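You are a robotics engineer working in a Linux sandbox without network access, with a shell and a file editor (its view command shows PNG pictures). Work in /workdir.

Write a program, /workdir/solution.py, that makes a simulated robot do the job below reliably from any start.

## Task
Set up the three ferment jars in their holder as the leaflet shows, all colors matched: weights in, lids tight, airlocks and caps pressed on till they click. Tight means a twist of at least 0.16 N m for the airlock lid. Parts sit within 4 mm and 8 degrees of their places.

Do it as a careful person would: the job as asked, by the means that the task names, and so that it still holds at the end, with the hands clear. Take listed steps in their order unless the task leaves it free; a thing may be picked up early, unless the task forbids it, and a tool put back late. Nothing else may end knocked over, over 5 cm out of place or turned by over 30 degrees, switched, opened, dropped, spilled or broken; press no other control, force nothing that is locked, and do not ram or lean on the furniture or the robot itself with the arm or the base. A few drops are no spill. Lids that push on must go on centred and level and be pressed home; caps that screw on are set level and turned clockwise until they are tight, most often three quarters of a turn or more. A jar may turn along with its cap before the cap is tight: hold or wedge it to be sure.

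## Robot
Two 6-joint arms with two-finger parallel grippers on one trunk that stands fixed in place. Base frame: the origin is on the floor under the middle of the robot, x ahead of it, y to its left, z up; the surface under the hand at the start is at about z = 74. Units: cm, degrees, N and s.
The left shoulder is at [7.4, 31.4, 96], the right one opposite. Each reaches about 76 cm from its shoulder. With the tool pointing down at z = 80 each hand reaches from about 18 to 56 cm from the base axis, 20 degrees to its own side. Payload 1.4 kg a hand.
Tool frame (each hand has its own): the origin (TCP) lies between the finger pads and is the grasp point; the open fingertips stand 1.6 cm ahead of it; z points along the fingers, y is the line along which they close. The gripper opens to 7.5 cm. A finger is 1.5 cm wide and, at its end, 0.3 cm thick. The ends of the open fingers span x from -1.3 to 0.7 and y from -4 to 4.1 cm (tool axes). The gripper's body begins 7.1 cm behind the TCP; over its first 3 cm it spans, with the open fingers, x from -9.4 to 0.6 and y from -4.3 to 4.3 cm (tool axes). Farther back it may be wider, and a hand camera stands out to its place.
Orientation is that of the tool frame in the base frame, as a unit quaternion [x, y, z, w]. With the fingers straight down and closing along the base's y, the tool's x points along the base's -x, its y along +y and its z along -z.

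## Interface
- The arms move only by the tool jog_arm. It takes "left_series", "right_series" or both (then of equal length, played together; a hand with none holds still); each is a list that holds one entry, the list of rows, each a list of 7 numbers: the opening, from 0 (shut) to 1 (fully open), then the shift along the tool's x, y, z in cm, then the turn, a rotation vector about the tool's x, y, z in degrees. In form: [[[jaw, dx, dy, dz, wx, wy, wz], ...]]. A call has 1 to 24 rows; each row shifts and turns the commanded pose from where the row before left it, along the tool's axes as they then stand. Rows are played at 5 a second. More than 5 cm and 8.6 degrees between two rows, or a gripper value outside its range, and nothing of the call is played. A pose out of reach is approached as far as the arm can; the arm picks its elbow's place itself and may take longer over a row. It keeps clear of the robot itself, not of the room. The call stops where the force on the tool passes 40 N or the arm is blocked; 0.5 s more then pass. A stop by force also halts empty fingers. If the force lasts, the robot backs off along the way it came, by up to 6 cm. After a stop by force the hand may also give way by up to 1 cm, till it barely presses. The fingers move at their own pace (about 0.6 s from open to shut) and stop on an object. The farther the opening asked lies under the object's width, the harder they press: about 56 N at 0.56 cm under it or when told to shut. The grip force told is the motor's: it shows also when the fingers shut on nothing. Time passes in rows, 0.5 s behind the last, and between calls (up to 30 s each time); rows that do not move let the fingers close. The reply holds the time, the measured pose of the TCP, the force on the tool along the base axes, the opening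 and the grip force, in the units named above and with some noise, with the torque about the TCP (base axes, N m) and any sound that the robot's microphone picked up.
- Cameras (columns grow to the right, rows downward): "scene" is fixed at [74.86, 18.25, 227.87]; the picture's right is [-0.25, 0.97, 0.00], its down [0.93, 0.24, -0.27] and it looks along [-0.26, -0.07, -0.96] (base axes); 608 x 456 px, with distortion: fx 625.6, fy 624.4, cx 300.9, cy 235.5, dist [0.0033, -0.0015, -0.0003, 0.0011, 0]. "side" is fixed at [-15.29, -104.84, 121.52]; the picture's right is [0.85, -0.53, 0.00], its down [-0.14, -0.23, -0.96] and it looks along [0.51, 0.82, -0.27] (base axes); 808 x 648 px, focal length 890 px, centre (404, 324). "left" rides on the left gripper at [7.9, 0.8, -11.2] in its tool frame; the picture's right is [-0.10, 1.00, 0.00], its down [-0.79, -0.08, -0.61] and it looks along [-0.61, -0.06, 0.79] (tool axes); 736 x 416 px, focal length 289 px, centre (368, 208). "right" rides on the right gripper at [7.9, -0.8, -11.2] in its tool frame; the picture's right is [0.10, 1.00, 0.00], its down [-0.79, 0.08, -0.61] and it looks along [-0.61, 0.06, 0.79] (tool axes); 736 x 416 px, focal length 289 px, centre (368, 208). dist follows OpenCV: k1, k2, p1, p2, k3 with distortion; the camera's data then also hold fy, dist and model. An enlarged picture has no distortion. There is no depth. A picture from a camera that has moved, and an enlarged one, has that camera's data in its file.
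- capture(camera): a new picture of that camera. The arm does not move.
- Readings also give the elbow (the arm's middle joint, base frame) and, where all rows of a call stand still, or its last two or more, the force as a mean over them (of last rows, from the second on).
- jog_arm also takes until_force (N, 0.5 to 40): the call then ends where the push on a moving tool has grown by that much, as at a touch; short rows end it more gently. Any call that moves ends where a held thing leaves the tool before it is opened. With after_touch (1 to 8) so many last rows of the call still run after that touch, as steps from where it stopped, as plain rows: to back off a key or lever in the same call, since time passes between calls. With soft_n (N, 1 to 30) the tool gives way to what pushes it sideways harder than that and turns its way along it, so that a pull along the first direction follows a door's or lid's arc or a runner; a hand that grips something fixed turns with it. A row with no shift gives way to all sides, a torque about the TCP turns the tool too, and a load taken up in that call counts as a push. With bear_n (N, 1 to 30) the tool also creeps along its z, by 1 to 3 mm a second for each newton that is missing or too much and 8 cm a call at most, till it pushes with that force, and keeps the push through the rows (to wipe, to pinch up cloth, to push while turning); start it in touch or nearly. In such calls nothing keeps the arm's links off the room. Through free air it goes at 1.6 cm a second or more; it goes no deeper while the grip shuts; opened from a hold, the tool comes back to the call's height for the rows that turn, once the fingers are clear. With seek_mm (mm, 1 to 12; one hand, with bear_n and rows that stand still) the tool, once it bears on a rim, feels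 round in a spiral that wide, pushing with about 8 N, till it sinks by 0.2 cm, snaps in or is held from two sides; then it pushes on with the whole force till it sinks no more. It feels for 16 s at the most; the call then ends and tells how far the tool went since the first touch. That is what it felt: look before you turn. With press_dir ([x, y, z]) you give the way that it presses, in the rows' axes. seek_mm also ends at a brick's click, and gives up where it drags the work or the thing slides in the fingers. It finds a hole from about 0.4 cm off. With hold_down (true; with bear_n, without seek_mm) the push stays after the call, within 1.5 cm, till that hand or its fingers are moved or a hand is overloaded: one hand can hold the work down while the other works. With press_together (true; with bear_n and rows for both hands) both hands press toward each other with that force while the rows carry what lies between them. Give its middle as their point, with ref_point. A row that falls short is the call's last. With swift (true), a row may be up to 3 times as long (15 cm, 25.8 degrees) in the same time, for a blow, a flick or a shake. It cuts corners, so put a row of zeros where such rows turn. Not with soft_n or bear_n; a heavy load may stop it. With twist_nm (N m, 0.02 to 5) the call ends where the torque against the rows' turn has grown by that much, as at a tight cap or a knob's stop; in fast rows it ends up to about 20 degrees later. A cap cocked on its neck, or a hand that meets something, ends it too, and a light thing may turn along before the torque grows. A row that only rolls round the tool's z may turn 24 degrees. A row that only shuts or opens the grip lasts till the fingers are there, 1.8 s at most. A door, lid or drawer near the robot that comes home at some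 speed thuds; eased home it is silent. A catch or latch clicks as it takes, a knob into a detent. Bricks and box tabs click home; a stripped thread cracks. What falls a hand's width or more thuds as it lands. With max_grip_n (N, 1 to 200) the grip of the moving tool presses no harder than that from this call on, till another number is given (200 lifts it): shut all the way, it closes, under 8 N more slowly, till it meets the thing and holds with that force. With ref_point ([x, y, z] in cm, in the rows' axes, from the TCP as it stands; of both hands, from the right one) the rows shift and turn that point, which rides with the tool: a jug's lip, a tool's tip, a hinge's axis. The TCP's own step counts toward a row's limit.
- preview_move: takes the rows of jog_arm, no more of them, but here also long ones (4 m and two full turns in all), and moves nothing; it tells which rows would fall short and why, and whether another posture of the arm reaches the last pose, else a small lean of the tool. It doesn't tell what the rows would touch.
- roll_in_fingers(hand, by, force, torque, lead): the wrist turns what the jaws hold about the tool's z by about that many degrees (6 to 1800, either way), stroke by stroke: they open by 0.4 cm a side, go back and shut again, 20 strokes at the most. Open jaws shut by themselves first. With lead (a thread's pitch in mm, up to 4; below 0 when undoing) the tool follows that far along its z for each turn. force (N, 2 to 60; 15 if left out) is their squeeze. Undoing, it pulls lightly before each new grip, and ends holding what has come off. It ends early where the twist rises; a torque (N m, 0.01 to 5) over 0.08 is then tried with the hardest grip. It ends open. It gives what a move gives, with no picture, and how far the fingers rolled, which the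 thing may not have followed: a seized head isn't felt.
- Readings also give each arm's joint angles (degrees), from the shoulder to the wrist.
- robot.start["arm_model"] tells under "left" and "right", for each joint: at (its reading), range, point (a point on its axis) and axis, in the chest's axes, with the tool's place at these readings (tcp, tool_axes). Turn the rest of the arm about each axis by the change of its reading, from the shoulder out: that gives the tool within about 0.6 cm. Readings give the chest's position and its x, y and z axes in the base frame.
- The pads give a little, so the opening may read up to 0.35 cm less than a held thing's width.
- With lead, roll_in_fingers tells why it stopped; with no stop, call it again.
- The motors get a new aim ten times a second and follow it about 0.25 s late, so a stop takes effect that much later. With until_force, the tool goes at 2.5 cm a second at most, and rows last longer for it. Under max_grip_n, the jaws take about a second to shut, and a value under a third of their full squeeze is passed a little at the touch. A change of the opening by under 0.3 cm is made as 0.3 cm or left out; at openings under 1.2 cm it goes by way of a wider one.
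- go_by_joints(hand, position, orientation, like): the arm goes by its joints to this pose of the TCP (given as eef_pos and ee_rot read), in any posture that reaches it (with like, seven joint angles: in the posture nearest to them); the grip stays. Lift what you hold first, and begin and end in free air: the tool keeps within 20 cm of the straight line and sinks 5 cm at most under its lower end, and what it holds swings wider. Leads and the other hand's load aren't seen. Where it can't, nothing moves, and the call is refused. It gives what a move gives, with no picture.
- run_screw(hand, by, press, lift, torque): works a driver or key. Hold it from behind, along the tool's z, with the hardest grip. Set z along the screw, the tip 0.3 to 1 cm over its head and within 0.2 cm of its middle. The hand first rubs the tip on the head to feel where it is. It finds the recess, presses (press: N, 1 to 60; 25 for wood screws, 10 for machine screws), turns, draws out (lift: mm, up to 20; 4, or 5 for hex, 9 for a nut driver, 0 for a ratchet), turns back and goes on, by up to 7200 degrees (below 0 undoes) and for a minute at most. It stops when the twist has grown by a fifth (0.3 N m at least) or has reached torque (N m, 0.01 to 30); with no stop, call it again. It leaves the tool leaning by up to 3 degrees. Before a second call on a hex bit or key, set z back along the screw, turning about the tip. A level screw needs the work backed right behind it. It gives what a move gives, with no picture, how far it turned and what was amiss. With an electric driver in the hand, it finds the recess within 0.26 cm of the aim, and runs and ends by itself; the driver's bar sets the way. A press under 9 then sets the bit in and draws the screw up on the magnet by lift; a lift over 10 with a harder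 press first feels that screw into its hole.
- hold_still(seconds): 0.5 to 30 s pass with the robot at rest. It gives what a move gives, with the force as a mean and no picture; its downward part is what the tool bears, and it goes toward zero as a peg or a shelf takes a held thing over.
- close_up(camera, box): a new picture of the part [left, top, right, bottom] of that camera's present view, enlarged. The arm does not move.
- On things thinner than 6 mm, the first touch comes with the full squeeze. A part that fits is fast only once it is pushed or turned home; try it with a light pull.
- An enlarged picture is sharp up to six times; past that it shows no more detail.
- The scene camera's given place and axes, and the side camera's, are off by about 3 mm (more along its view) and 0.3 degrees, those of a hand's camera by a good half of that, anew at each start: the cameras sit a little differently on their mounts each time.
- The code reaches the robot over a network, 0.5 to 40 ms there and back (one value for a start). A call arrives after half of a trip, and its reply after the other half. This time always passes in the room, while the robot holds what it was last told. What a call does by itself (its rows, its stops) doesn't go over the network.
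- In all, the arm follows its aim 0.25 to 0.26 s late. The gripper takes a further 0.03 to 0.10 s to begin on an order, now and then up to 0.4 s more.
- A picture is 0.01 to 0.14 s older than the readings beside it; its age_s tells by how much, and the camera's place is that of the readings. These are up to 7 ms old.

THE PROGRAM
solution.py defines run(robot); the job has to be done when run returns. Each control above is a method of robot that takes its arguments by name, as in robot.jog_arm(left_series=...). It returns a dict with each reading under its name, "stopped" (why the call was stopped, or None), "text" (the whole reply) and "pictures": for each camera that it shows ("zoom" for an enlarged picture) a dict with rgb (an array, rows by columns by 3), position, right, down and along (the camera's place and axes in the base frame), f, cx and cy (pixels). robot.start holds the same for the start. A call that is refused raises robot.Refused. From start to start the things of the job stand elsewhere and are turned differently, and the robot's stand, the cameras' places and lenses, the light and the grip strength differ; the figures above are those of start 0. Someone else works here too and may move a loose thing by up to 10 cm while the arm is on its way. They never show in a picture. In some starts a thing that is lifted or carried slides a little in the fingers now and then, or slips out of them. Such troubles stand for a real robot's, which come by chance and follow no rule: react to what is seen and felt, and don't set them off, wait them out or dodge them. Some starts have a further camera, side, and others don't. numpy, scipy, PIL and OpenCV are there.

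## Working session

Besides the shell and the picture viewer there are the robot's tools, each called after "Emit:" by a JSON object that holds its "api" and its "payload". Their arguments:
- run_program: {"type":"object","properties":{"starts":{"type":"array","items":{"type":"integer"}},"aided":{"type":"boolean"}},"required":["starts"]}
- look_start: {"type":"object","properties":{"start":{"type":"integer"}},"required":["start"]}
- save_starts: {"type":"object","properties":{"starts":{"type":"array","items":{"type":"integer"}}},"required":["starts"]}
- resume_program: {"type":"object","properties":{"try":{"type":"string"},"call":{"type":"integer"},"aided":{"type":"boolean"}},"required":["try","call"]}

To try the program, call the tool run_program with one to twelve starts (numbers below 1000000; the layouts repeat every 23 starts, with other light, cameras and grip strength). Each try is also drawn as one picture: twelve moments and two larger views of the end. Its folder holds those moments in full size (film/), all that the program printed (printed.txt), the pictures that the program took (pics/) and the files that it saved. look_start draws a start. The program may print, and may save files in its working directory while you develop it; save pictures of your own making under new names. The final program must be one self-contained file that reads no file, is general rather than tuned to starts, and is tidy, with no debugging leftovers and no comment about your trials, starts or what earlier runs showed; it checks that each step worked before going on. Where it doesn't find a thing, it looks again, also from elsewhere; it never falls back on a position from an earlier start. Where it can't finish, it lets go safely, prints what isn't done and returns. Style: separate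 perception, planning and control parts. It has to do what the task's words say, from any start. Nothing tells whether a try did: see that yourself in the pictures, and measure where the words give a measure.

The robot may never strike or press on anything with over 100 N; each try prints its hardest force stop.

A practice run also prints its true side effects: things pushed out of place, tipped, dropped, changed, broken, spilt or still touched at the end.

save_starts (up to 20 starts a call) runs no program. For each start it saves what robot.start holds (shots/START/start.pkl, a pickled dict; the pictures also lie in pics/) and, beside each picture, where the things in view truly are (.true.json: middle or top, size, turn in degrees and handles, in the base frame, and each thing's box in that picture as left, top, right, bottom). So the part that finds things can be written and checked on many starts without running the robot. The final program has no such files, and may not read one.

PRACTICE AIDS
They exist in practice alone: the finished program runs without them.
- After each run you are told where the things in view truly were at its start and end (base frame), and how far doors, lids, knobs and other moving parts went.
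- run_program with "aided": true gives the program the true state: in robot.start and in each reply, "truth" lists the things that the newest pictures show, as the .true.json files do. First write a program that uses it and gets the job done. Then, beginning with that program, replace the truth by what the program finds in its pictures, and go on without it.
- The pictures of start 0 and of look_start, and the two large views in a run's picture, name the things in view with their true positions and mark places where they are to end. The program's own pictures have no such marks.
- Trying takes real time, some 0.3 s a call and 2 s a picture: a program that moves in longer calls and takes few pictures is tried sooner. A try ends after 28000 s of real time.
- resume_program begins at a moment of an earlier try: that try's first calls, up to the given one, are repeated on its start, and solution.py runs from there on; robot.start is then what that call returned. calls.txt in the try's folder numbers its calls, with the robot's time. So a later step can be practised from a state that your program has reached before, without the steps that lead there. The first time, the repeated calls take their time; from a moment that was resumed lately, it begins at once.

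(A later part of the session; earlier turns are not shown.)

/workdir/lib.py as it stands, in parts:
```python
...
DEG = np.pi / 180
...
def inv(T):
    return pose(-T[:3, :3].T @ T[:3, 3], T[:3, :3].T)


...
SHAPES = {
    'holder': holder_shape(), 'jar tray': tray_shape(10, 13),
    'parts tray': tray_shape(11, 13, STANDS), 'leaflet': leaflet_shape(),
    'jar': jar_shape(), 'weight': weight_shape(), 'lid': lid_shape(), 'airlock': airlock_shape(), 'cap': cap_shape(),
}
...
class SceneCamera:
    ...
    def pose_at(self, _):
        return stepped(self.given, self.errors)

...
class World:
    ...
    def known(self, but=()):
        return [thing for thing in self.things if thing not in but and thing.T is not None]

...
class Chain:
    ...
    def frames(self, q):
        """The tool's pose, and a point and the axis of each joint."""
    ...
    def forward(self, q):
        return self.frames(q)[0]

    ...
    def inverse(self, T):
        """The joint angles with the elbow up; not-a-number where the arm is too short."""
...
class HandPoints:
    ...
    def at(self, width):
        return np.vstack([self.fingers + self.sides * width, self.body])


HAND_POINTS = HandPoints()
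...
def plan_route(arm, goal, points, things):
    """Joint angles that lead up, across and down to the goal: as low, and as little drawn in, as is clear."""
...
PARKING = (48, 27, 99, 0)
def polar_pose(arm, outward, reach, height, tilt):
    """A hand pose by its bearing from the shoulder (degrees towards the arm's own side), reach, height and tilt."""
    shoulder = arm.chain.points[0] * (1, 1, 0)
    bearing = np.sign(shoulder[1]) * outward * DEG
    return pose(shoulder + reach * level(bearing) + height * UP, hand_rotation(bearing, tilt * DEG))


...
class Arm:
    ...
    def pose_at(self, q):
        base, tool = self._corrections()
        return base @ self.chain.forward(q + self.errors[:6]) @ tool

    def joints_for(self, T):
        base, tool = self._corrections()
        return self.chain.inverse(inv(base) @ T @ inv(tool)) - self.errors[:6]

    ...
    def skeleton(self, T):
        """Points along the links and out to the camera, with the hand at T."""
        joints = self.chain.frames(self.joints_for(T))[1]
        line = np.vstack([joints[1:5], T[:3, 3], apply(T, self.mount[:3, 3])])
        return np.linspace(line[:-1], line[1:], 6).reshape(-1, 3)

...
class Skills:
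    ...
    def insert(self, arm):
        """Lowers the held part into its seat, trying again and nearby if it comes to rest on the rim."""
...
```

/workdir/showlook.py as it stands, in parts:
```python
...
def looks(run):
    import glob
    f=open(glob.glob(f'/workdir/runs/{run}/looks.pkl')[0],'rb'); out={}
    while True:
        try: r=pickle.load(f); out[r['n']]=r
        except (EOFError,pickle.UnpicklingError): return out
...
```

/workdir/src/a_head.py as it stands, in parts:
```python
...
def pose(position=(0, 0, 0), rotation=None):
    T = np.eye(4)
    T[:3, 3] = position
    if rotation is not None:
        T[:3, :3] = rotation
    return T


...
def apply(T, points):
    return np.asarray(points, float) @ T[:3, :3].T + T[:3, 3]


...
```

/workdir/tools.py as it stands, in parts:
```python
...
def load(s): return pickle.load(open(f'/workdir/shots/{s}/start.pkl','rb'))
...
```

```bash
cd /workdir; cat > tmp/ab3.py <<'EOF'
import sys; sys.path.insert(0,'/workdir')
from devkit import *
import glob
def seg(W,a,b):
    t=np.clip((W-a)@(b-a)/((b-a)@(b-a)),0,1); return np.linalg.norm(W-a-t[:,None]*(b-a),axis=1)
for run,ck in (('021_start102','ck_208.pkl'),('021_start105','ck_176.pkl')):
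    job,_=pickle.load(open(f'runs/{run}/{ck}','rb'))
    for a in job.arms:
        f=sorted(glob.glob(f'runs/{run}/pics/*_{a.name}.json'))[-1]; j=json.load(open(f))
        C=pose(j['position'],np.column_stack([j['right'],j['down'],j['along']]))
        a.q=a.chain.inverse(C@inv(a.mount)); print(f,a.q/DEG,a.T[:3,3],'wrist',a.chain.frames(a.q)[1][3:5])
    a,o=job.arms; a.width=a.opening=7.5
    route=plan_route(a,polar_pose(a,*PARKING),HAND_POINTS.at(7.5),job.world.known()+[o])
    Wo=apply(o.chain.forward(o.q),HAND_POINTS.at(5)); Jo=o.chain.frames(o.q)[1]
    for q in route[::3]:
        T,J,_=a.chain.frames(q); W=apply(T,HAND_POINTS.at(7.5)); sk=a.skeleton(a.pose_at(q))
        print((q/DEG).round(0),T[:3,3].round(0),'hh %.1f'%np.linalg.norm(W[:,None]-Wo,axis=2).min(),'hl %.1f'%min(seg(W,Jo[i],Jo[i+1]).min() for i in range(4)),'ss %.1f'%np.linalg.norm(sk[:,None]-o.skeleton(o.T),axis=2).min(),'own %.1f'%np.minimum(seg(W,J[1],J[2]),seg(W,J[0],J[1])).min())
EOF
python tmp/ab3.py
```

```text
runs/021_start102/pics/346_left.json [ 71.93  16.43  85.37  54.04 124.7   52.97] [25.24 -7.69 99.18] wrist [[ 16.75  -2.98 122.18]
 [ 17.7   -5.86 115.42]]
runs/021_start102/pics/342_right.json [ 23.77  24.57  74.98  71.95  66.74 -64.8 ] [ 42.01 -10.94  97.46] wrist [[ 40.89 -14.64 121.86]
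 [ 41.9  -14.2  114.54]]
[ 72.  16.  85.  54. 125.  53.] [ 25.  -8. 100.] hh 7.3 hl 11.6 ss 17.2 own 24.2
[ 73.   7.  96.  53. 125.  54.] [ 23.  -4. 100.] hh 10.1 hl 14.4 ss 20.0 own 24.2
[ 74.  -1. 105.  53. 126.  56.] [ 21.  -0. 100.] hh 12.6 hl 17.5 ss 23.2 own 23.1
[ 65.   1. 103.  55. 123.  51.] [ 26.   3. 100.] hh 7.8 hl 16.9 ss 21.0 own 22.1
[ 55.   2. 101.  57. 120.  46.] [30.  6. 99.] hh 5.1 hl 16.3 ss 20.7 own 21.1
[ 45.   4.  99.  59. 118.  42.] [33. 10. 99.] hh 7.8 hl 18.6 ss 22.4 own 20.2
[ 36.   6.  97.  61. 115.  38.] [36. 14. 99.] hh 11.9 hl 22.9 ss 25.6 own 19.3
[ 26.   8.  94.  63. 113.  33.] [38. 19. 99.] hh 16.2 hl 26.8 ss 29.6 own 18.4
[ 17.  10.  92.  65. 110.  29.] [39. 24. 99.] hh 20.9 hl 31.0 ss 34.0 own 17.5
[  8.  12.  89.  68. 108.  25.] [39. 29. 99.] hh 25.9 hl 35.6 ss 38.2 own 16.7
[ -2.  12.  90.  70. 105.  21.] [38. 34. 99.] hh 30.9 hl 40.8 ss 42.7 own 15.6
[-11.  11.  91.  71. 103.  16.] [36. 38. 99.] hh 35.1 hl 45.7 ss 47.0 own 14.6
[-20.  10.  91.  73. 101.  12.] [33. 42. 99.] hh 39.1 hl 49.6 ss 51.1 own 13.8
[-29.  10.  92.  75.  98.   8.] [30. 45. 99.] hh 42.9 hl 53.3 ss 54.1 own 13.2
[-38.   9.  92.  77.  96.   4.] [27. 48. 99.] hh 46.4 hl 56.8 ss 54.5 own 12.7
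[-47.   8.  93.  79.  93.   0.] [23. 50. 99.] hh 49.5 hl 59.9 ss 54.8 own 12.3
runs/021_start105/pics/349_left.json [ 72.28   6.97 108.24  47.85 136.77  63.66] [24.47 -0.86 95.83] wrist [[ 15.09   1.48 117.2 ]
 [ 15.76  -0.57 110.11]]
runs/021_start105/pics/341_right.json [ 34.41  40.23  54.04  83.73  88.38 105.47] [41.6  -0.43 96.31] wrist [[ 42.23  -5.18 120.31]
 [ 42.45  -5.04 112.91]]
[ 72.   7. 108.  48. 137.  64.] [25.  0. 96.] hh 8.5 hl 13.6 ss 16.8 own 24.3
[ 66.   7. 107.  50. 134.  60.] [28.  3. 96.] hh 5.0 hl 13.2 ss 13.9 own 24.0
[ 55.   7. 106.  53. 130.  55.] [31.  7. 96.] hh 1.6 hl 11.4 ss 11.2 own 22.8
[ 45.   8. 105.  55. 126.  49.] [34. 12. 96.] hh 0.2 hl 12.8 ss 8.5 own 21.2
[ 35.   8. 103.  58. 122.  44.] [36. 17. 96.] hh 1.4 hl 15.1 ss 8.1 own 19.6
[ 25.   8. 102.  61. 119.  39.] [36. 22. 96.] hh 6.1 hl 19.0 ss 11.3 own 18.1
[ 15.   8. 101.  64. 115.  33.] [37. 27. 96.] hh 10.2 hl 23.6 ss 16.0 own 16.7
[  5.   8.  99.  67. 111.  28.] [36. 32. 96.] hh 14.9 hl 28.5 ss 21.4 own 15.5
[ -6.   9.  98.  69. 107.  22.] [34. 36. 97.] hh 20.1 hl 34.0 ss 25.9 own 14.4
[-16.   9.  96.  72. 103.  17.] [32. 40. 97.] hh 24.5 hl 39.2 ss 30.1 own 13.5
[-26.   9.  95.  75.  99.  12.] [30. 44. 98.] hh 28.8 hl 43.2 ss 34.5 own 12.8
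[-36.   9.  94.  78.  95.   6.] [27. 47. 98.] hh 32.9 hl 47.3 ss 38.9 own 12.4
[-46.   9.  92.  81.  91.   1.] [24. 49. 99.] hh 36.9 hl 51.2 ss 39.5 own 12.1
```

View /workdir/runs/021_start103/film.png

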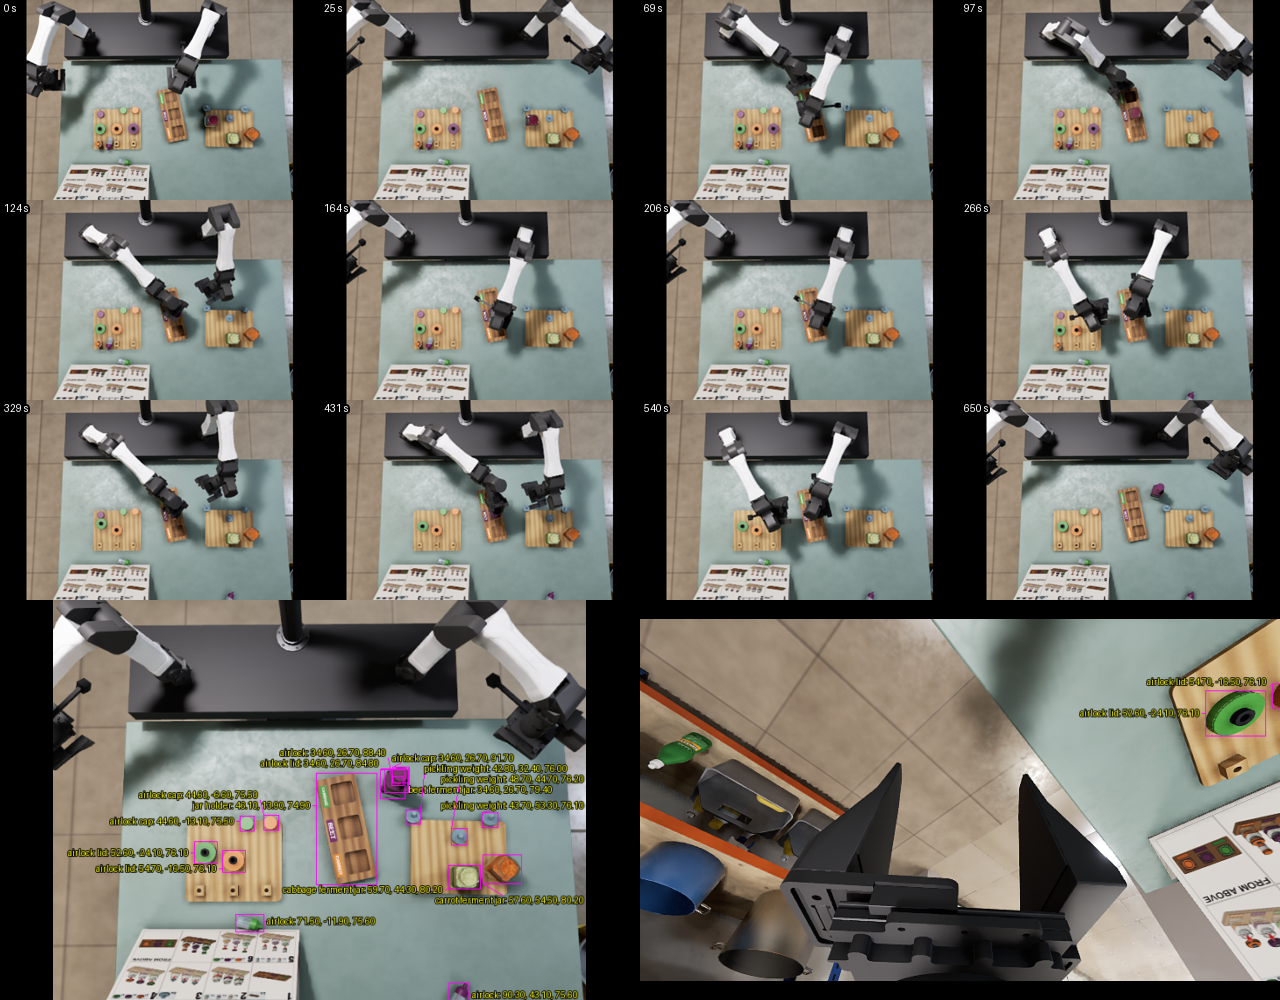

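```bash
cd /workdir; ./L 021_start103 137 196 | cut -c1-170; cat showlook.py | head -40
```

```text
[137 215s] look 38 view_seat jar x1 score 0.57 len 44 surp 3.8 [-0.28 0.47 0.] [0.4 0.3 -0.2]
[137 215s] look 39 confirm lid x2 score 0.53 len 55 surp 0.1 [0.01 0.04 -0.01] [-1. -0.1 -0.]
[137 215s] confirm purple lid est [0.01 0.04 -0.01] lean 1.0 TRUE [0. 0. 0.] tilt 0/0
[137 215s] CHECKPOINT purple airlock
[137 215s] HOLD purple airlock right h5.6 t-45 at [64.99 -21.27 76.32]
[140 227s] look 40 follow_boards parts tray x1 score 0.70 len 37 surp 5.3 [0.56 -0.08 0.1] [0.1 -0.2 -0.2]
[141 227s] look 41 inspect airlock x1 score 0.56 len 20 surp 2.8 [0.48 -0.18 0.01] [-0.7 -4.4 -0.8]
[147 234s] shut purple airlock w 2.98 grip 32.5 est-true [-0.76 -0.6 0.14] tilt 90/90
[150 242s] ODD jog_arm {'stopped': 'stopped in row 24 (right hand): the held thing left the tool; the comm', 'heard': 'thud'}
[150 242s] PRINT purple airlock: stopped in row 24 (right hand): the held thing left the tool; the commanded pose is now the measured one
[160 260s] look 42 follow_boards holder x1 score 0.57 len 113 surp 1.5 [-0.05 0.01 0.02] [-0.1 -0.2 0.3]
[160 260s] look 43 follow_boards parts tray x1 score 0.68 len 60 surp 2.6 [0.33 0.09 0.] [0.1 -0.2 -0.1]
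[160 260s] look 44 follow_boards jar tray x1 score 0.82 len 41 surp 0.3 [0.02 0.07 0.07] [0.1 -0. -0.]
[162 266s] look 45 follow_boards holder x1 score 0.56 len 227 surp 2.7 [0.02 -0.16 0.04] [0.1 0.3 -0.1]
[162 266s] post_spotter right
[163 266s] look 46 view_seat lid x1 score 0.55 len 23 surp 0.8 [0.06 0.06 -0.05] [0.2 0.5 -0.]
[164 266s] look 47 view_seat lid x1 score 0.64 len 21 surp 2.1 [-0.15 0.51 -0.05] [-0.2 0.1 0.1]
[164 266s] look 48 confirm airlock x2 score 0.10 len 32 surp 10.3 [-0.05 -0.46 -1.] [3.3 0.4 -0.]
[164 266s] look 49 confirm airlock x2 score 0.15 len 18 surp 16.2 [0.63 0.75 -2.24] [6.5 0.9 -0.]
[164 266s] confirm purple airlock est [-0.05 -0.46 -0.9] lean 3.3 TRUE [25.4 -26.6 -13.22] tilt 90/0
[164 266s] SURVEY missing ['purple airlock']
[183 297s] look 50 follow_boards holder x1 score 0.72 len 305 surp 1.3 [-0.07 0.1 0.] [-0.1 -0. -0.1]
[183 297s] look 51 follow_boards holder x1 score 0.71 len 301 surp 0.4 [-0.02 0.02 0.] [-0. 0. -0.]
[183 297s] look 52 follow_boards parts tray x1 score 0.74 len 116 surp 2.2 [0.22 0.03 -0.04] [0. 0. 0.3]
[183 297s] look 53 follow_boards parts tray x1 score 0.73 len 90 surp 0.2 [0.03 -0. -0.] [-0. -0. -0.]
[183 297s] look 54 follow_boards jar tray x1 score 0.82 len 87 surp 0.5 [-0.08 -0.06 -0.01] [-0. 0. 0.3]
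[183 297s] look 55 follow_boards jar tray x1 score 0.82 len 52 surp 0.1 [-0. 0.01 0.01] [0. -0. 0.]
[183 297s] look 56 follow_boards holder x1 score 0.61 len 285 surp 5.2 [0.02 0.02 -0.27] [-0.3 0.2 -0.1]
[183 297s] look 57 follow_boards holder x1 score 0.60 len 271 surp 2.7 [0.07 0.14 -0.03] [0. 0. 0.]
[183 297s] look 58 follow_boards holder x1 score 0.63 len 226 surp 3.7 [-0.05 0.01 -0.09] [-0.1 0.3 0.2]
[183 297s] look 59 follow_boards holder x1 score 0.63 len 182 surp 7.4 [0.16 -0.16 -0.03] [-0.3 -0.2 0.4]
[183 297s] look 60 follow_boards holder x1 score 0.66 len 102 surp 7.4 [-0.02 -0.14 -0.01] [0.2 0.1 0.2]
[183 297s] look 61 follow_boards parts tray x1 score 0.65 len 80 surp 1.4 [-0.16 0.07 -0.13] [0.1 0.1 -0.1]
[183 297s] look 62 follow_boards parts tray x1 score 0.70 len 81 surp 3.5 [0.15 -0.13 0.13] [0. -0.3 -0.1]
[183 297s] look 63 follow_boards holder x1 score 0.63 len 79 surp 1.9 [0.13 0.03 0.02] [0. 0.2 -0.2]
[183 297s] look 64 follow_boards parts tray x1 score 0.67 len 66 surp 1.5 [0.02 -0.08 0.15] [-0.1 -0.2 -0.1]
[183 297s] look 65 follow_boards jar tray x1 score 0.72 len 68 surp 1.3 [-0.11 0.1 -0.04] [0.1 0.1 0.]
[183 297s] look 66 follow_boards parts tray x1 score 0.69 len 60 surp 1.2 [0.07 0.1 0.06] [0.1 -0.1 0.]
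[183 297s] look 67 follow_boards parts tray x1 score 0.68 len 55 surp 4.2 [-0.22 -0.13 -0.07] [-0.2 0.2 0.]
[183 297s] look 68 follow_boards jar tray x1 score 0.81 len 54 surp 2.1 [0.13 0.05 0.12] [0.1 -0.1 -0.1]
[183 297s] look 69 follow_boards jar tray x1 score 0.65 len 40 surp 0.9 [-0.17 0.06 0.12] [0.1 0. 0.1]
[183 297s] HOLD purple airlock right h4.4 t45 at [61.97 -25.91 75.09]
[186 305s] look 70 inspect airlock x1 score 0.48 len 5 surp 2.9 [0.26 -0.36 0.32] [0.6 -0.9 0.1]
[192 312s] shut purple airlock w 3.12 grip 31.0 est-true [-0.36 -0.62 0.21] tilt 5/3
[196 320s] look 71 follow_boards holder x1 score 0.71 len 41 surp 6.1 [0.23 0.25 -0.11] [0.1 -0.3 0.1]
import sys; sys.path.insert(0,'/workdir')
from tools import *
from lib import *
np.set_printoptions(precision=2,suppress=True,linewidth=200)
def looks(run):
    import glob
    f=open(glob.glob(f'/workdir/runs/{run}/looks.pkl')[0],'rb'); out={}
    while True:
        try: r=pickle.load(f); out[r['n']]=r
        except (EOFError,pickle.UnpicklingError): return out
def shape_of(k): return SHAPES[k] if isinstance(k,str) else gripper_shape(k)
def view_of(r,k=0):
    r=r['views'][k] if 'views' in r else r
    v=View(dict(rgb=cv2.imdecode(r['png'],1),f=r['focal'][0],cx=r['centre'][0]+.5,cy=r['centre'][1]+.5),r['camera'],[(shape_of(k),T) for k,T in r['blockers']]); return v
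def body_of(r):
    g=Group([]); g.members=[(SHAPES[k],T) for k,T in r['members']]; return g
def overlay(L,ns,raw=False,k=0):
    img=None
    for n,c in zip(ns,((0,255,255),(255,255,0),(255,0,255))):
        r=L[n]; v=view_of(r,min(k,len(r.get('views',[0]))-1)); img=v.rgb.copy() if img is None else img
        if not raw: img=draw(v,[(body_of(r),r['T'])],img,c,spacing=max(0.06,3/v.scale(r['T'][:3,3])))
    cv2.putText(img,'%s %s'%(ns,r['tag']),(4,16),0,.5,(255,255,255),1); return img
if __name__=='__main__':
    L=looks(sys.argv[1]); ims=[overlay(L,[int(x) for x in a.rstrip('rs').split('+')],'r' in a,int('s' in a)) for a in sys.argv[2:]]
    mosaic(ims,2,'/workdir/tmp/a.png')
```

```bash
cd /workdir; ./L 021_start103 227 272 | cut -c1-170; python showlook.py 021_start103 41 $(./L 021_start103 227 262 | grep "inspect cap" | awk '{print $4}' | head -3)
```

```text
[227 349s] look 87 view_seat lid x1 score 0.61 len 22 surp 1.9 [0.21 -0.31 -0.14] [0.1 0.2 -0.]
[227 349s] look 88 confirm airlock x2 score 0.53 len 38 surp 0.2 [-0.01 0. -0.2] [0. -0.2 0.]
[227 349s] confirm purple airlock est [-0.01 0. -0.2] lean 0.2 TRUE [0. 0. -0.02] tilt 0/0
[227 349s] CHECKPOINT purple cap
[227 349s] HOLD purple cap right h1.0 t50 at [45.37 -25.95 74.81]
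[230 360s] look 89 follow_boards holder x1 score 0.45 len 193 surp 2.7 [-0.1 -0.01 0.03] [0.1 -0.3 0.2]
[230 360s] look 90 follow_boards parts tray x1 score 0.62 len 57 surp 4.9 [-0.39 0. 0.] [-0.1 -0.2 -0.1]
[231 360s] look 91 inspect cap x1 score 0.58 len 14 surp 3.6 [0.7 0.2 -0.] [-0.6 -2.1 0.]
[237 368s] PRINT purple cap: the fingers closed to 0.0 cm on the purple cap
[240 372s] HOLD purple cap right h1.0 t45 at [46.09 -25.75 74.8]
[242 376s] look 92 follow_boards parts tray x1 score 0.54 len 47 surp 6.5 [-0.13 0.09 0.13] [0.1 -0.5 0.2]
[243 376s] look 93 inspect cap x1 score 0.61 len 14 surp 3.5 [0.61 -0.32 0.] [2.5 1. -0.]
[250 384s] PRINT purple cap: the fingers closed to 0.1 cm on the purple cap
[253 388s] HOLD purple cap right h1.0 t55 at [46.69 -26.05 74.81]
[256 390s] look 94 inspect cap x1 score 0.73 len 13 surp 12.0 [-1.19 -0.66 -0.14] [-1.4 -0.8 -0.]
[263 397s] shut purple cap w 3.75 grip 35.0 est-true [0.18 -0.74 -0.17] tilt 0/0
[267 404s] look 95 follow_boards jar tray x1 score 0.77 len 35 surp 2.3 [0.24 0.13 0.18] [0.2 -0.1 0.1]
[269 409s] look 96 follow_boards holder x1 score 0.63 len 253 surp 2.1 [-0.01 -0.14 0.01] [0.1 0.1 -0.4]
[269 409s] look 97 follow_boards parts tray x1 score 0.65 len 45 surp 1.1 [0.11 -0.02 0.19] [-0.2 -0.1 -0.2]
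[269 409s] post_spotter left
[270 409s] look 98 view_seat airlock x1 score 0.46 len 19 surp 1.6 [0.09 0.18 -0.05] [0.1 -0.1 0.]
[271 409s] look 99 view_seat airlock x1 score 0.50 len 18 surp 1.7 [0.06 -0.03 -0.23] [-0. 0.1 -0.]
[271 409s] look 100 measure_held cap x2 score 0.57 len 16 surp 0.2 [-0.06 -0.04 0.06] [-0.6 1. -0.]
[271 409s] line_up est [-0.57 0.34 1.88] lean 2.8 TRUE [-0.8 0.4 1.75] tilt 2/0
```

View /workdir/tmp/a.png

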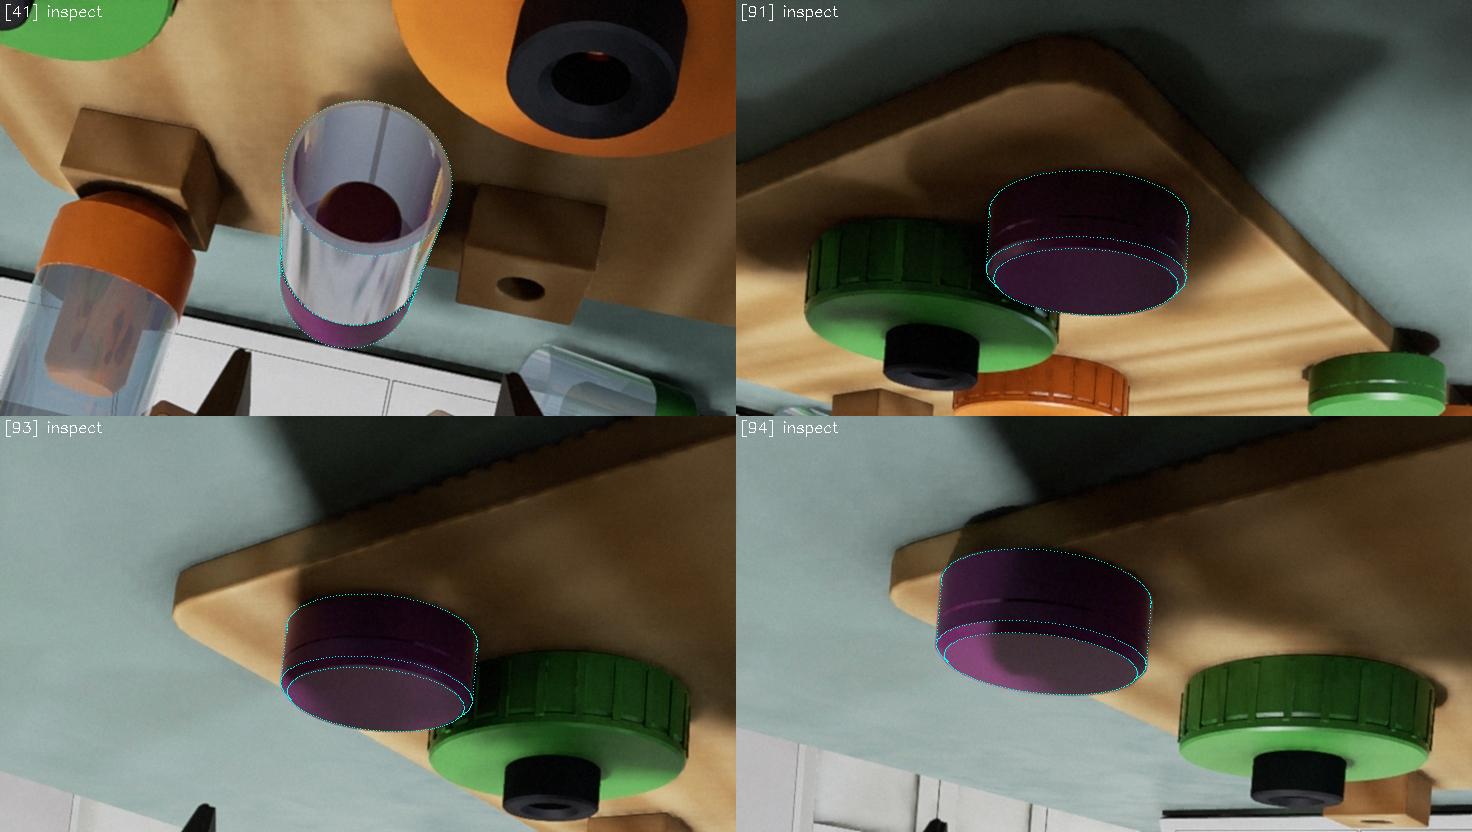

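```bash
cd /workdir; cat > tmp/c1.py <<'EOF'
from showlook import *
L=looks('021_start103')
for n in (41,91,93,94):
    r=L[n]; name='airlock' if n==41 else 'airlock cap'; sh=SHAPES[r['members'][0][0]]
    c=apply(r['T'],sh.middle)
    t=min([t for t in r['truth'] if t['name']==name],key=lambda t:np.linalg.norm(t['centre']-c))
    print(n,r['call'],'est',c,'true',t['centre'],t['tilt'],'cam',r['views'][0]['camera'][:3,3])
job,_=pickle.load(open('runs/021_start103/ck_227.pkl','rb'))
for a in job.arms: print(a.errors[:6]/DEG,a.errors[6:9],a.errors[9:12]/DEG,a.errors[12:15],a.errors[15:]/DEG); print(a.mount); print(a.lead/DEG)
a=job.arms[1]
for n in (41,91,93,94):
    T=L[n]['views'][0]['camera']@inv(a.mount); print(n,a.joints_for(T)/DEG,T[:3,3])
EOF
PYTHONPATH=. python tmp/c1.py; sed -n 228,264p runs/021_start103/calls.txt | tr '\n' ';'
```

```text
228 355.0 s jog_arm;229 359.9 s jog_arm;230 359.9 s capture;231 360.6 s close_up;232 362.1 s jog_arm;233 363.2 s jog_arm;234 364.1 s jog_arm;235 364.8 s jog_arm;236 365.5 s jog_arm;237 368.1 s jog_arm;238 369.0 s jog_arm;239 370.1 s jog_arm;240 371.7 s jog_arm;241 376.0 s jog_arm;242 376.0 s capture;243 376.4 s close_up;244 377.9 s jog_arm;245 378.6 s jog_arm;246 379.8 s jog_arm;247 380.5 s jog_arm;248 381.2 s jog_arm;249 382.0 s jog_arm;250 384.5 s jog_arm;251 385.4 s jog_arm;252 386.5 s jog_arm;253 388.1 s jog_arm;254 389.5 s jog_arm;255 389.5 s capture;256 389.8 s close_up;257 391.3 s jog_arm;258 392.0 s jog_arm;259 393.1 s jog_arm;260 393.9 s jog_arm;261 394.6 s jog_arm;262 395.3 s jog_arm;263 396.9 s jog_arm;264 397.6 s jog_arm;Traceback (most recent call last):
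  File "/workdir/tmp/c1.py", line 1, in <module>
    from showlook import *
  File "/workdir/showlook.py", line 2, in <module>
    from tools import *
  File "/workdir/tools.py", line 1, in <module>
    import pickle, json, numpy as np, cv2
ModuleNotFoundError: No module named 'cv2'
```

```bash
cd /workdir; python tmp/c1.py 2>&1 || (sed -i '1i import sys; sys.path.insert(0,"/workdir")' tmp/c1.py; python tmp/c1.py)
```

```text
41 141 est [ 62.   -20.96  76.58] true [62.0, -20.4, 76.4] 90 cam [ 44.04 -17.73  85.3 ]
91 231 est [ 46.08 -25.74  75.47] true [46.4, -25.4, 75.5] 0 cam [ 36.08 -38.97  82.46]
93 243 est [ 46.7  -26.06  75.47] true [46.6, -25.7, 75.5] 0 cam [ 33.13 -15.83  82.57]
94 256 est [ 45.51 -26.72  75.33] true [45.2, -26.1, 75.5] 0 cam [ 33.24 -15.97  80.82]
[-0.22  1.31 -1.16 -0.89 -2.3   2.52] [-0.92  0.32 -0.8 ] [ 0.24 -1.32  0.05] [-0.12  0.03 -0.19] [-0.04  0.04 -0.23]
[[ -0.1   -0.79  -0.61   7.97]
 [  1.    -0.08  -0.06   0.65]
 [  0.    -0.61   0.79 -11.34]
 [  0.     0.     0.     1.  ]]
[[-0.82 -1.21 -0.04 -0.37 -0.5  -0.12]
 [ 0.12 -0.47  0.63  0.09  0.19  0.39]]
[ 0.18 -0.07 -0.25  1.43  0.43 -2.12] [ 0.12 -0.37 -0.63] [-0.25 -0.61  0.03] [ 0.48 -0.   -0.57] [ 0.1   0.23 -0.18]
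[[  0.1   -0.79  -0.61   7.88]
 [  1.     0.08   0.06  -0.83]
 [  0.    -0.61   0.79 -11.25]
 [  0.     0.     0.     1.  ]]
[[-0.34 -0.88 -0.87 -0.56 -0.27 -0.42]
 [ 0.32  0.84 -0.22  0.47  0.25  0.38]]
41 [ 17.8   44.74  86.75  12.57 112.07  16.46] [ 57.25 -19.11  81.7 ]
91 [ -7.94  22.74 128.68  -2.36  49.92 -44.11] [ 44.18 -27.97  80.8 ]
93 [ 20.38  24.68 124.82   3.31 128.77  52.66] [ 44.06 -23.93  80.47]
94 [ 22.21  24.9  129.52  -6.91 134.44  51.19] [ 44.31 -24.14  80.38]
```

```bash
cd /workdir; cat src/d_detect.py; sed -n '1,/^def rectangle/p' src/b_shapes.py | head -130
```

```text
# ======================================================================================
# Perception: finding things by their colours
# ======================================================================================

TABLE_COLOUR = np.array([0.93, 1.0, 0.89])
TABLE_AREA = ((16.0, -62.0), (84.0, 76.0))


def table_grid(low, high, z, step):
    x, y = (np.arange(a, b + step / 2, step) for a, b in zip(low, high))
    return np.dstack([*np.meshgrid(x, y), np.full((len(y), len(x)), z)])


def colour_balance(views):
    """The gains of red, green and blue that give the table its true colour in one camera's pictures."""
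    grid = table_grid((20, -35), (60, 55), TABLE, 1.5).reshape(-1, 3)
    colours = np.vstack([sample(v.rgb, v.project(grid)[None])[0][v.shows(grid)] for v in views]) + 1.0
    ratios = colours / colours[:, 1:2] / TABLE_COLOUR
    table = (np.abs(ratios - 1).max(1) < 0.17) & (colours[:, 1] > 50)
    return 1 / np.median(ratios[table], axis=0) if table.sum() > 30 else np.ones(3)


def ramp(x, low, high):
    return np.clip((x - low) / (high - low), 0, 1)


def paint_maps(rgb):
    """For each paint, how much each pixel looks like it, from 0 to 1."""
    hue, saturation, value = cv2.split(cv2.cvtColor(rgb, cv2.COLOR_RGB2HSV))
    pale = saturation - 0.28 * ramp(value, 130, 45)

    def tint(hues, saturations, saturation=saturation):
        around = (hue - hues[0]) % 360 + hues[0]
        fits = np.minimum(ramp(around, *hues[:2]), ramp(around, hues[3], hues[2]))
        return np.minimum(fits, ramp(saturation, *saturations))

    table = tint((55, 70, 150, 175), (0.0, 0.04)) * ramp(pale, 0.3, 0.2)
    vivid = ramp(saturation + 0.001 * (value - 180) - 0.012 * (hue - 30), 0.62, 0.72)
    glaring = ramp(value, 215, 240) * ramp(hue, 35, 32)
    orange = tint((4, 12, 36, 40), (0.36, 0.44)) * np.maximum(vivid, glaring)
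    bluish = ramp((0.8 * rgb[..., 0] + rgb[..., 2]) / (rgb[..., 1] + 0.1), 1.62, 1.665)
    maps = {
        'green': tint((74, 86, 130, 145), (0.2, 0.3), pale), 'green jar': tint((44, 52, 130, 145), (0.18, 0.28), pale),
        'purple': tint((280, 300, 350, 362), (0.13, 0.22)), 'purple jar': tint((280, 300, 368, 378), (0.2, 0.35)),
        'orange': orange, 'orange jar': np.maximum(orange, tint((4, 12, 24, 28), (0.45, 0.58))),
        'blue': np.maximum(tint((135, 165, 220, 250), (0.03, 0.07)) * bluish, 0.45 * ramp(pale, 0.06, 0.0)),
        'clear': ramp(saturation, 0.45, 0.33) * (1 - 0.6 * table * ramp(saturation, 0.05, 0.1)),
        'wood': tint((8, 16, 46, 54), (0.28, 0.4)),
        'table': tint((55, 70, 190, 205), (0.0, 0.04)) * ramp(pale, 0.34, 0.24),
        'white': ramp(saturation, 0.33, 0.25) * ramp(value, 70, 110) * (1 - table),
    }
    for paint in maps:
        lit = ramp(value, 40, 80) if paint.startswith('orange') else ramp(value, 14, 32)
        maps[paint] = 0.35 + (maps[paint] - 0.35) * lit
    return {**maps, 'black': ramp(value, 110, 70) * ramp(saturation * value, 45, 25)}


def silhouette(points, to_pixels, image, value):
    corners = cv2.convexHull(np.round(np.clip(to_pixels(points), -2000, 4000) * 16).astype(np.int32))
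    cv2.fillConvexPoly(image, corners, value, shift=4)


class Sight:
    """The paints that one shot shows, and which of its pixels are not yet accounted for."""

    def __init__(self, shot, gains):
        self.shot = shot
        rgb = cv2.GaussianBlur(shot.view().rgb.astype(np.float32), (0, 0), 0.8)
        self.paints = paint_maps(rgb * gains.astype(np.float32))
        self.account_for(())

    def account_for(self, things):
        self.view = view = self.shot.view()
        regions = [apply(T, hull.points) for shape, T in view.blockers for hull in shape.hulls]
        regions += [apply(thing.T, points) for thing in things for points in thing.shape.covers]
        mask = np.ones(view.size[::-1], np.float32)
        for points in regions:
            if view.depth(points).min() > 1:
                silhouette(points, view.project, mask, 0)
        self.open = cv2.erode(mask, np.ones((5, 5)))

    def seen_from_above(self, grid, paints):
        """For each paint, on a level grid: +1 where it is seen, -1 where it is not, 0 where hidden."""
        pixels = self.view.project(grid)
        inside = ((pixels > 0) & (pixels < np.array(self.view.size) - 1)).all(-1) & (self.view.depth(grid) > 3)
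        weight = (inside * sample(self.open, pixels) * ramp(unit(self.view.eye - grid)[..., 2], 0.3, 0.65)).astype(np.float32)
        return {paint: (2 * sample(self.paints[paint], pixels) - 1) * weight for paint in paints}, weight


def merged_from_above(sights, grid, paints):
    seen = [sight.seen_from_above(grid, paints) for sight in sights]
    total = np.maximum(sum(weight for _, weight in seen), 0.5)
    return {paint: sum(maps[paint] for maps, _ in seen) / total for paint in paints}


def correlate(image, kernel):
    return cv2.filter2D(image, -1, kernel.astype(np.float32), borderType=cv2.BORDER_CONSTANT)


def find_flat(sights, pattern, z, yaws, taken=(), step=0.7):
    """The best pose for a flat pattern of (low corner, high corner, paint, weight), and its score up to 1."""
    grid = table_grid(*TABLE_AREA, z, step)
    paints = {patch[2] for patch in pattern}
    maps = merged_from_above(sights, grid, paints)
    half = int(max(np.linalg.norm(box(*patch[:2]), axis=1).max() for patch in pattern) / step) + 1
    best = (-np.inf, None)
    for yaw in yaws:
        R = rot(UP * yaw)
        kernels = np.zeros((len(pattern), 2 * half + 1, 2 * half + 1), np.float32)
        for kernel, (low, high, _, weight) in zip(kernels, pattern):
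            silhouette(box(low, high), lambda p: p @ R[:2, :2].T / step + half, kernel, 1)
            kernel *= weight / kernel.sum() / sum(abs(patch[3]) for patch in pattern)
        score = sum(correlate(maps[paint], sum(k for k, patch in zip(kernels, pattern) if patch[2] == paint))
                    for paint in paints)
        for T in taken:
            score[np.linalg.norm(grid - T[:3, 3], axis=-1) < 15] = -1
        at = np.unravel_index(score.argmax(), score.shape)
        best = max(best, (score[at], pose((*grid[at][:2], TABLE), R)), key=lambda pair: pair[0])
    return best[1], best[0]


def board_pattern(x, y):
    """A wooden board with bare table round it."""
    inner = [((-x, -y), (x, 1.5 - y)), ((-x, y - 1.5), (x, y)), ((-x, -y), (1.5 - x, y)), ((x - 1.5, -y), (x, y))]
    outer = [((-x, -y - 2), (x, -y - 0.5)), ((-x, y + 0.5), (x, y + 2)), ((-x - 2, -y), (-x - 0.5, y)), ((x + 0.5, -y), (x + 2, y))]
    return ([((-x, -y), (x, y), 'wood', 2)] + [(*patch, 'wood', 1) for patch in inner]
            + [(*patch, 'table', 1) for patch in outer])


HOLDER_PATTERN = board_pattern(14.5, 5.5) + [
    ((k * POCKET_PITCH - 3, LABEL_OFFSET - 0.9), (k * POCKET_PITCH + 3, LABEL_OFFSET + 0.9), colour, 3)
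    for k, colour in zip((-1, 0), ('green', 'purple'))]
LEAFLET_PATTERN = [((0.5, -20), (2.5, 20), 'white', 3), ((-2.5, -20), (-0.5, 20), 'table', 3),
                   ((0.5, -20), (2.5, -17), 'white', 0.5), ((0.5, 17), (2.5, 20), 'white', 0.5),
                   ((0.5, -26), (2, -23), 'white', -0.5), ((0.5, 23), (2, 26), 'white', -0.5)]


def own_paint(thing):
    return 'blue' if thing.kind == 'weight' else thing.colour + ' jar' * (thing.kind == 'jar')


def colour_share(sight, thing, others):
    """How much of the thing's colour shows where it is thought to be; None if that place can't be seen."""
    view = sight.shot.view(others)
    facing = thing.shape.coat[~thing.shape.hides(apply(inv(thing.T), view.eye), thing.shape.coat, -0.05)]
    points = apply(thing.T, facing)
    seen = view.shows(points, 6, 0.6)
    if seen.sum() < max(12, 0.6 * len(points)) or view.scale(thing.T[:3, 3]) < 6:
        return None
    size = int(0.7 * view.scale(thing.T[:3, 3])) | 1
    paint = cv2.dilate(cv2.blur(sight.paints[own_paint(thing)], (3, 3)), np.ones((size, size)))
    return sample(paint, view.project(points[seen])[None]).mean()


def colour_spots(sights, paint, z, count, holder):
    """The places at that height with the most of a paint that is not yet accounted for."""
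    grid = table_grid(*TABLE_AREA, z, 0.5)
    seen = [sight.seen_from_above(grid, [paint]) for sight in sights]
    amount = sum(np.maximum(maps[paint], 0) for maps, _ in seen) / (sum(weight for _, weight in seen) + 1)
    if paint.startswith('orange') and holder.local is not None:
        amount[(np.abs(apply(inv(holder.T), grid)[..., :2]) < np.array(HOLDER_SIZE[:2]) / 2 + 1).all(-1)] *= 0.3
    amount = cv2.GaussianBlur(amount, (0, 0), 2.4) - 0.8 * cv2.GaussianBlur(amount, (0, 0), 8)
    spots = []
    while len(spots) < count and amount.max() > 0.02:
        spots.append(grid[np.unravel_index(amount.argmax(), amount.shape)])
        amount[np.linalg.norm(grid - spots[-1], axis=-1) < 3.2] = 0
    return spots


def match_paints(sights, thing, poses, spot, reach, step=0.3):
    """Slides the thing from each pose, by up to reach, to where its paints match. Gives (score, pose) for each."""
    own, near = own_paint(thing), int(reach / step)
    half = int((4 + 1.1 * thing.shape.middle[2]) / step)
    grid = table_grid(spot[:2] - (half + near) * step, spot[:2] + (half + near) * step, spot[2], step)
    names = [own if paint == 'own' else paint for _, paint in thing.shape.paints]
    regions = [[apply(T, points) for points, _ in thing.shape.paints] for T in poses]
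    total, area = np.zeros((2, len(poses), (2 * near + 1) ** 2))
    for sight in sights:
        maps, weight = sight.seen_from_above(grid, set(names))
        eye = sight.view.eye
        if weight[half:-half, half:-half].max() < 0.1:
            continue

        def to_cells(points):
            flat = eye + (points - eye) * (spot[2] - eye[2]) / np.minimum(points[:, 2:] - eye[2], -1)
            return (flat - spot)[:, :2] / step + half

        def summed(image, masks):
            used = masks.any(0)
            windows = np.lib.stride_tricks.sliding_window_view(image, used.shape)[:, :, used]
            return masks[:, used].astype(np.float32) @ windows.reshape(total.shape[1], -1).T * step ** 2 * unit(eye - spot)[2]

        drawn = np.zeros((len(poses), 2 * half + 1, 2 * half + 1), np.uint8)
        for image, posed in zip(drawn, regions):
            for points, name in sorted(zip(posed, names), key=lambda pair: -np.linalg.norm(pair[0].mean(0) - eye)):
                silhouette(points, to_cells, image, names.index(name) + 1)
        shares = {name: (drawn == names.index(name) + 1) * (0.4 if name == 'clear' else 1) for name in names}
        around = np.array([cv2.dilate(image, np.ones((5, 5))) > 0 for image in drawn]) & (drawn == 0)
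        score = sum(summed(maps[name], share) for name, share in shares.items()) - 0.7 * summed(np.maximum(maps[own], 0), around)
        seen = summed(weight, sum(shares.values()))
        if sight.shot.hand is None:
            seen = seen * ramp(score / (seen + 0.1), -0.6, -0.2)
            score = np.maximum(score, -0.2 * seen)
        total, area = total + score, area + seen
    scores = total / (area + 0.3 * np.pi * thing.shape.radius ** 2)
    return [(score.max(), shifted(T, (np.r_[divmod(score.argmax(), 2 * near + 1)[::-1], near] - near) * step))
            for T, score in zip(poses, scores)]


# ======================================================================================
# Shapes of the parts and of the gripper
# ======================================================================================

def section(z, half, corner, normals):
    """Points of a rounded square (a circle if corner == half) that face these directions."""
    n = np.c_[np.cos(normals), np.sin(normals)]
    return np.c_[(half - corner) * np.sign(n) + corner * n, np.full(len(n), z)]


def outline(z, half, corner=None, count=48):
    angles = (np.arange(count) + 0.5) * 2 * np.pi / count
    return section(z, half, half if corner is None else corner, angles)


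def rectangle(z, half_x, half_y, corner):
```

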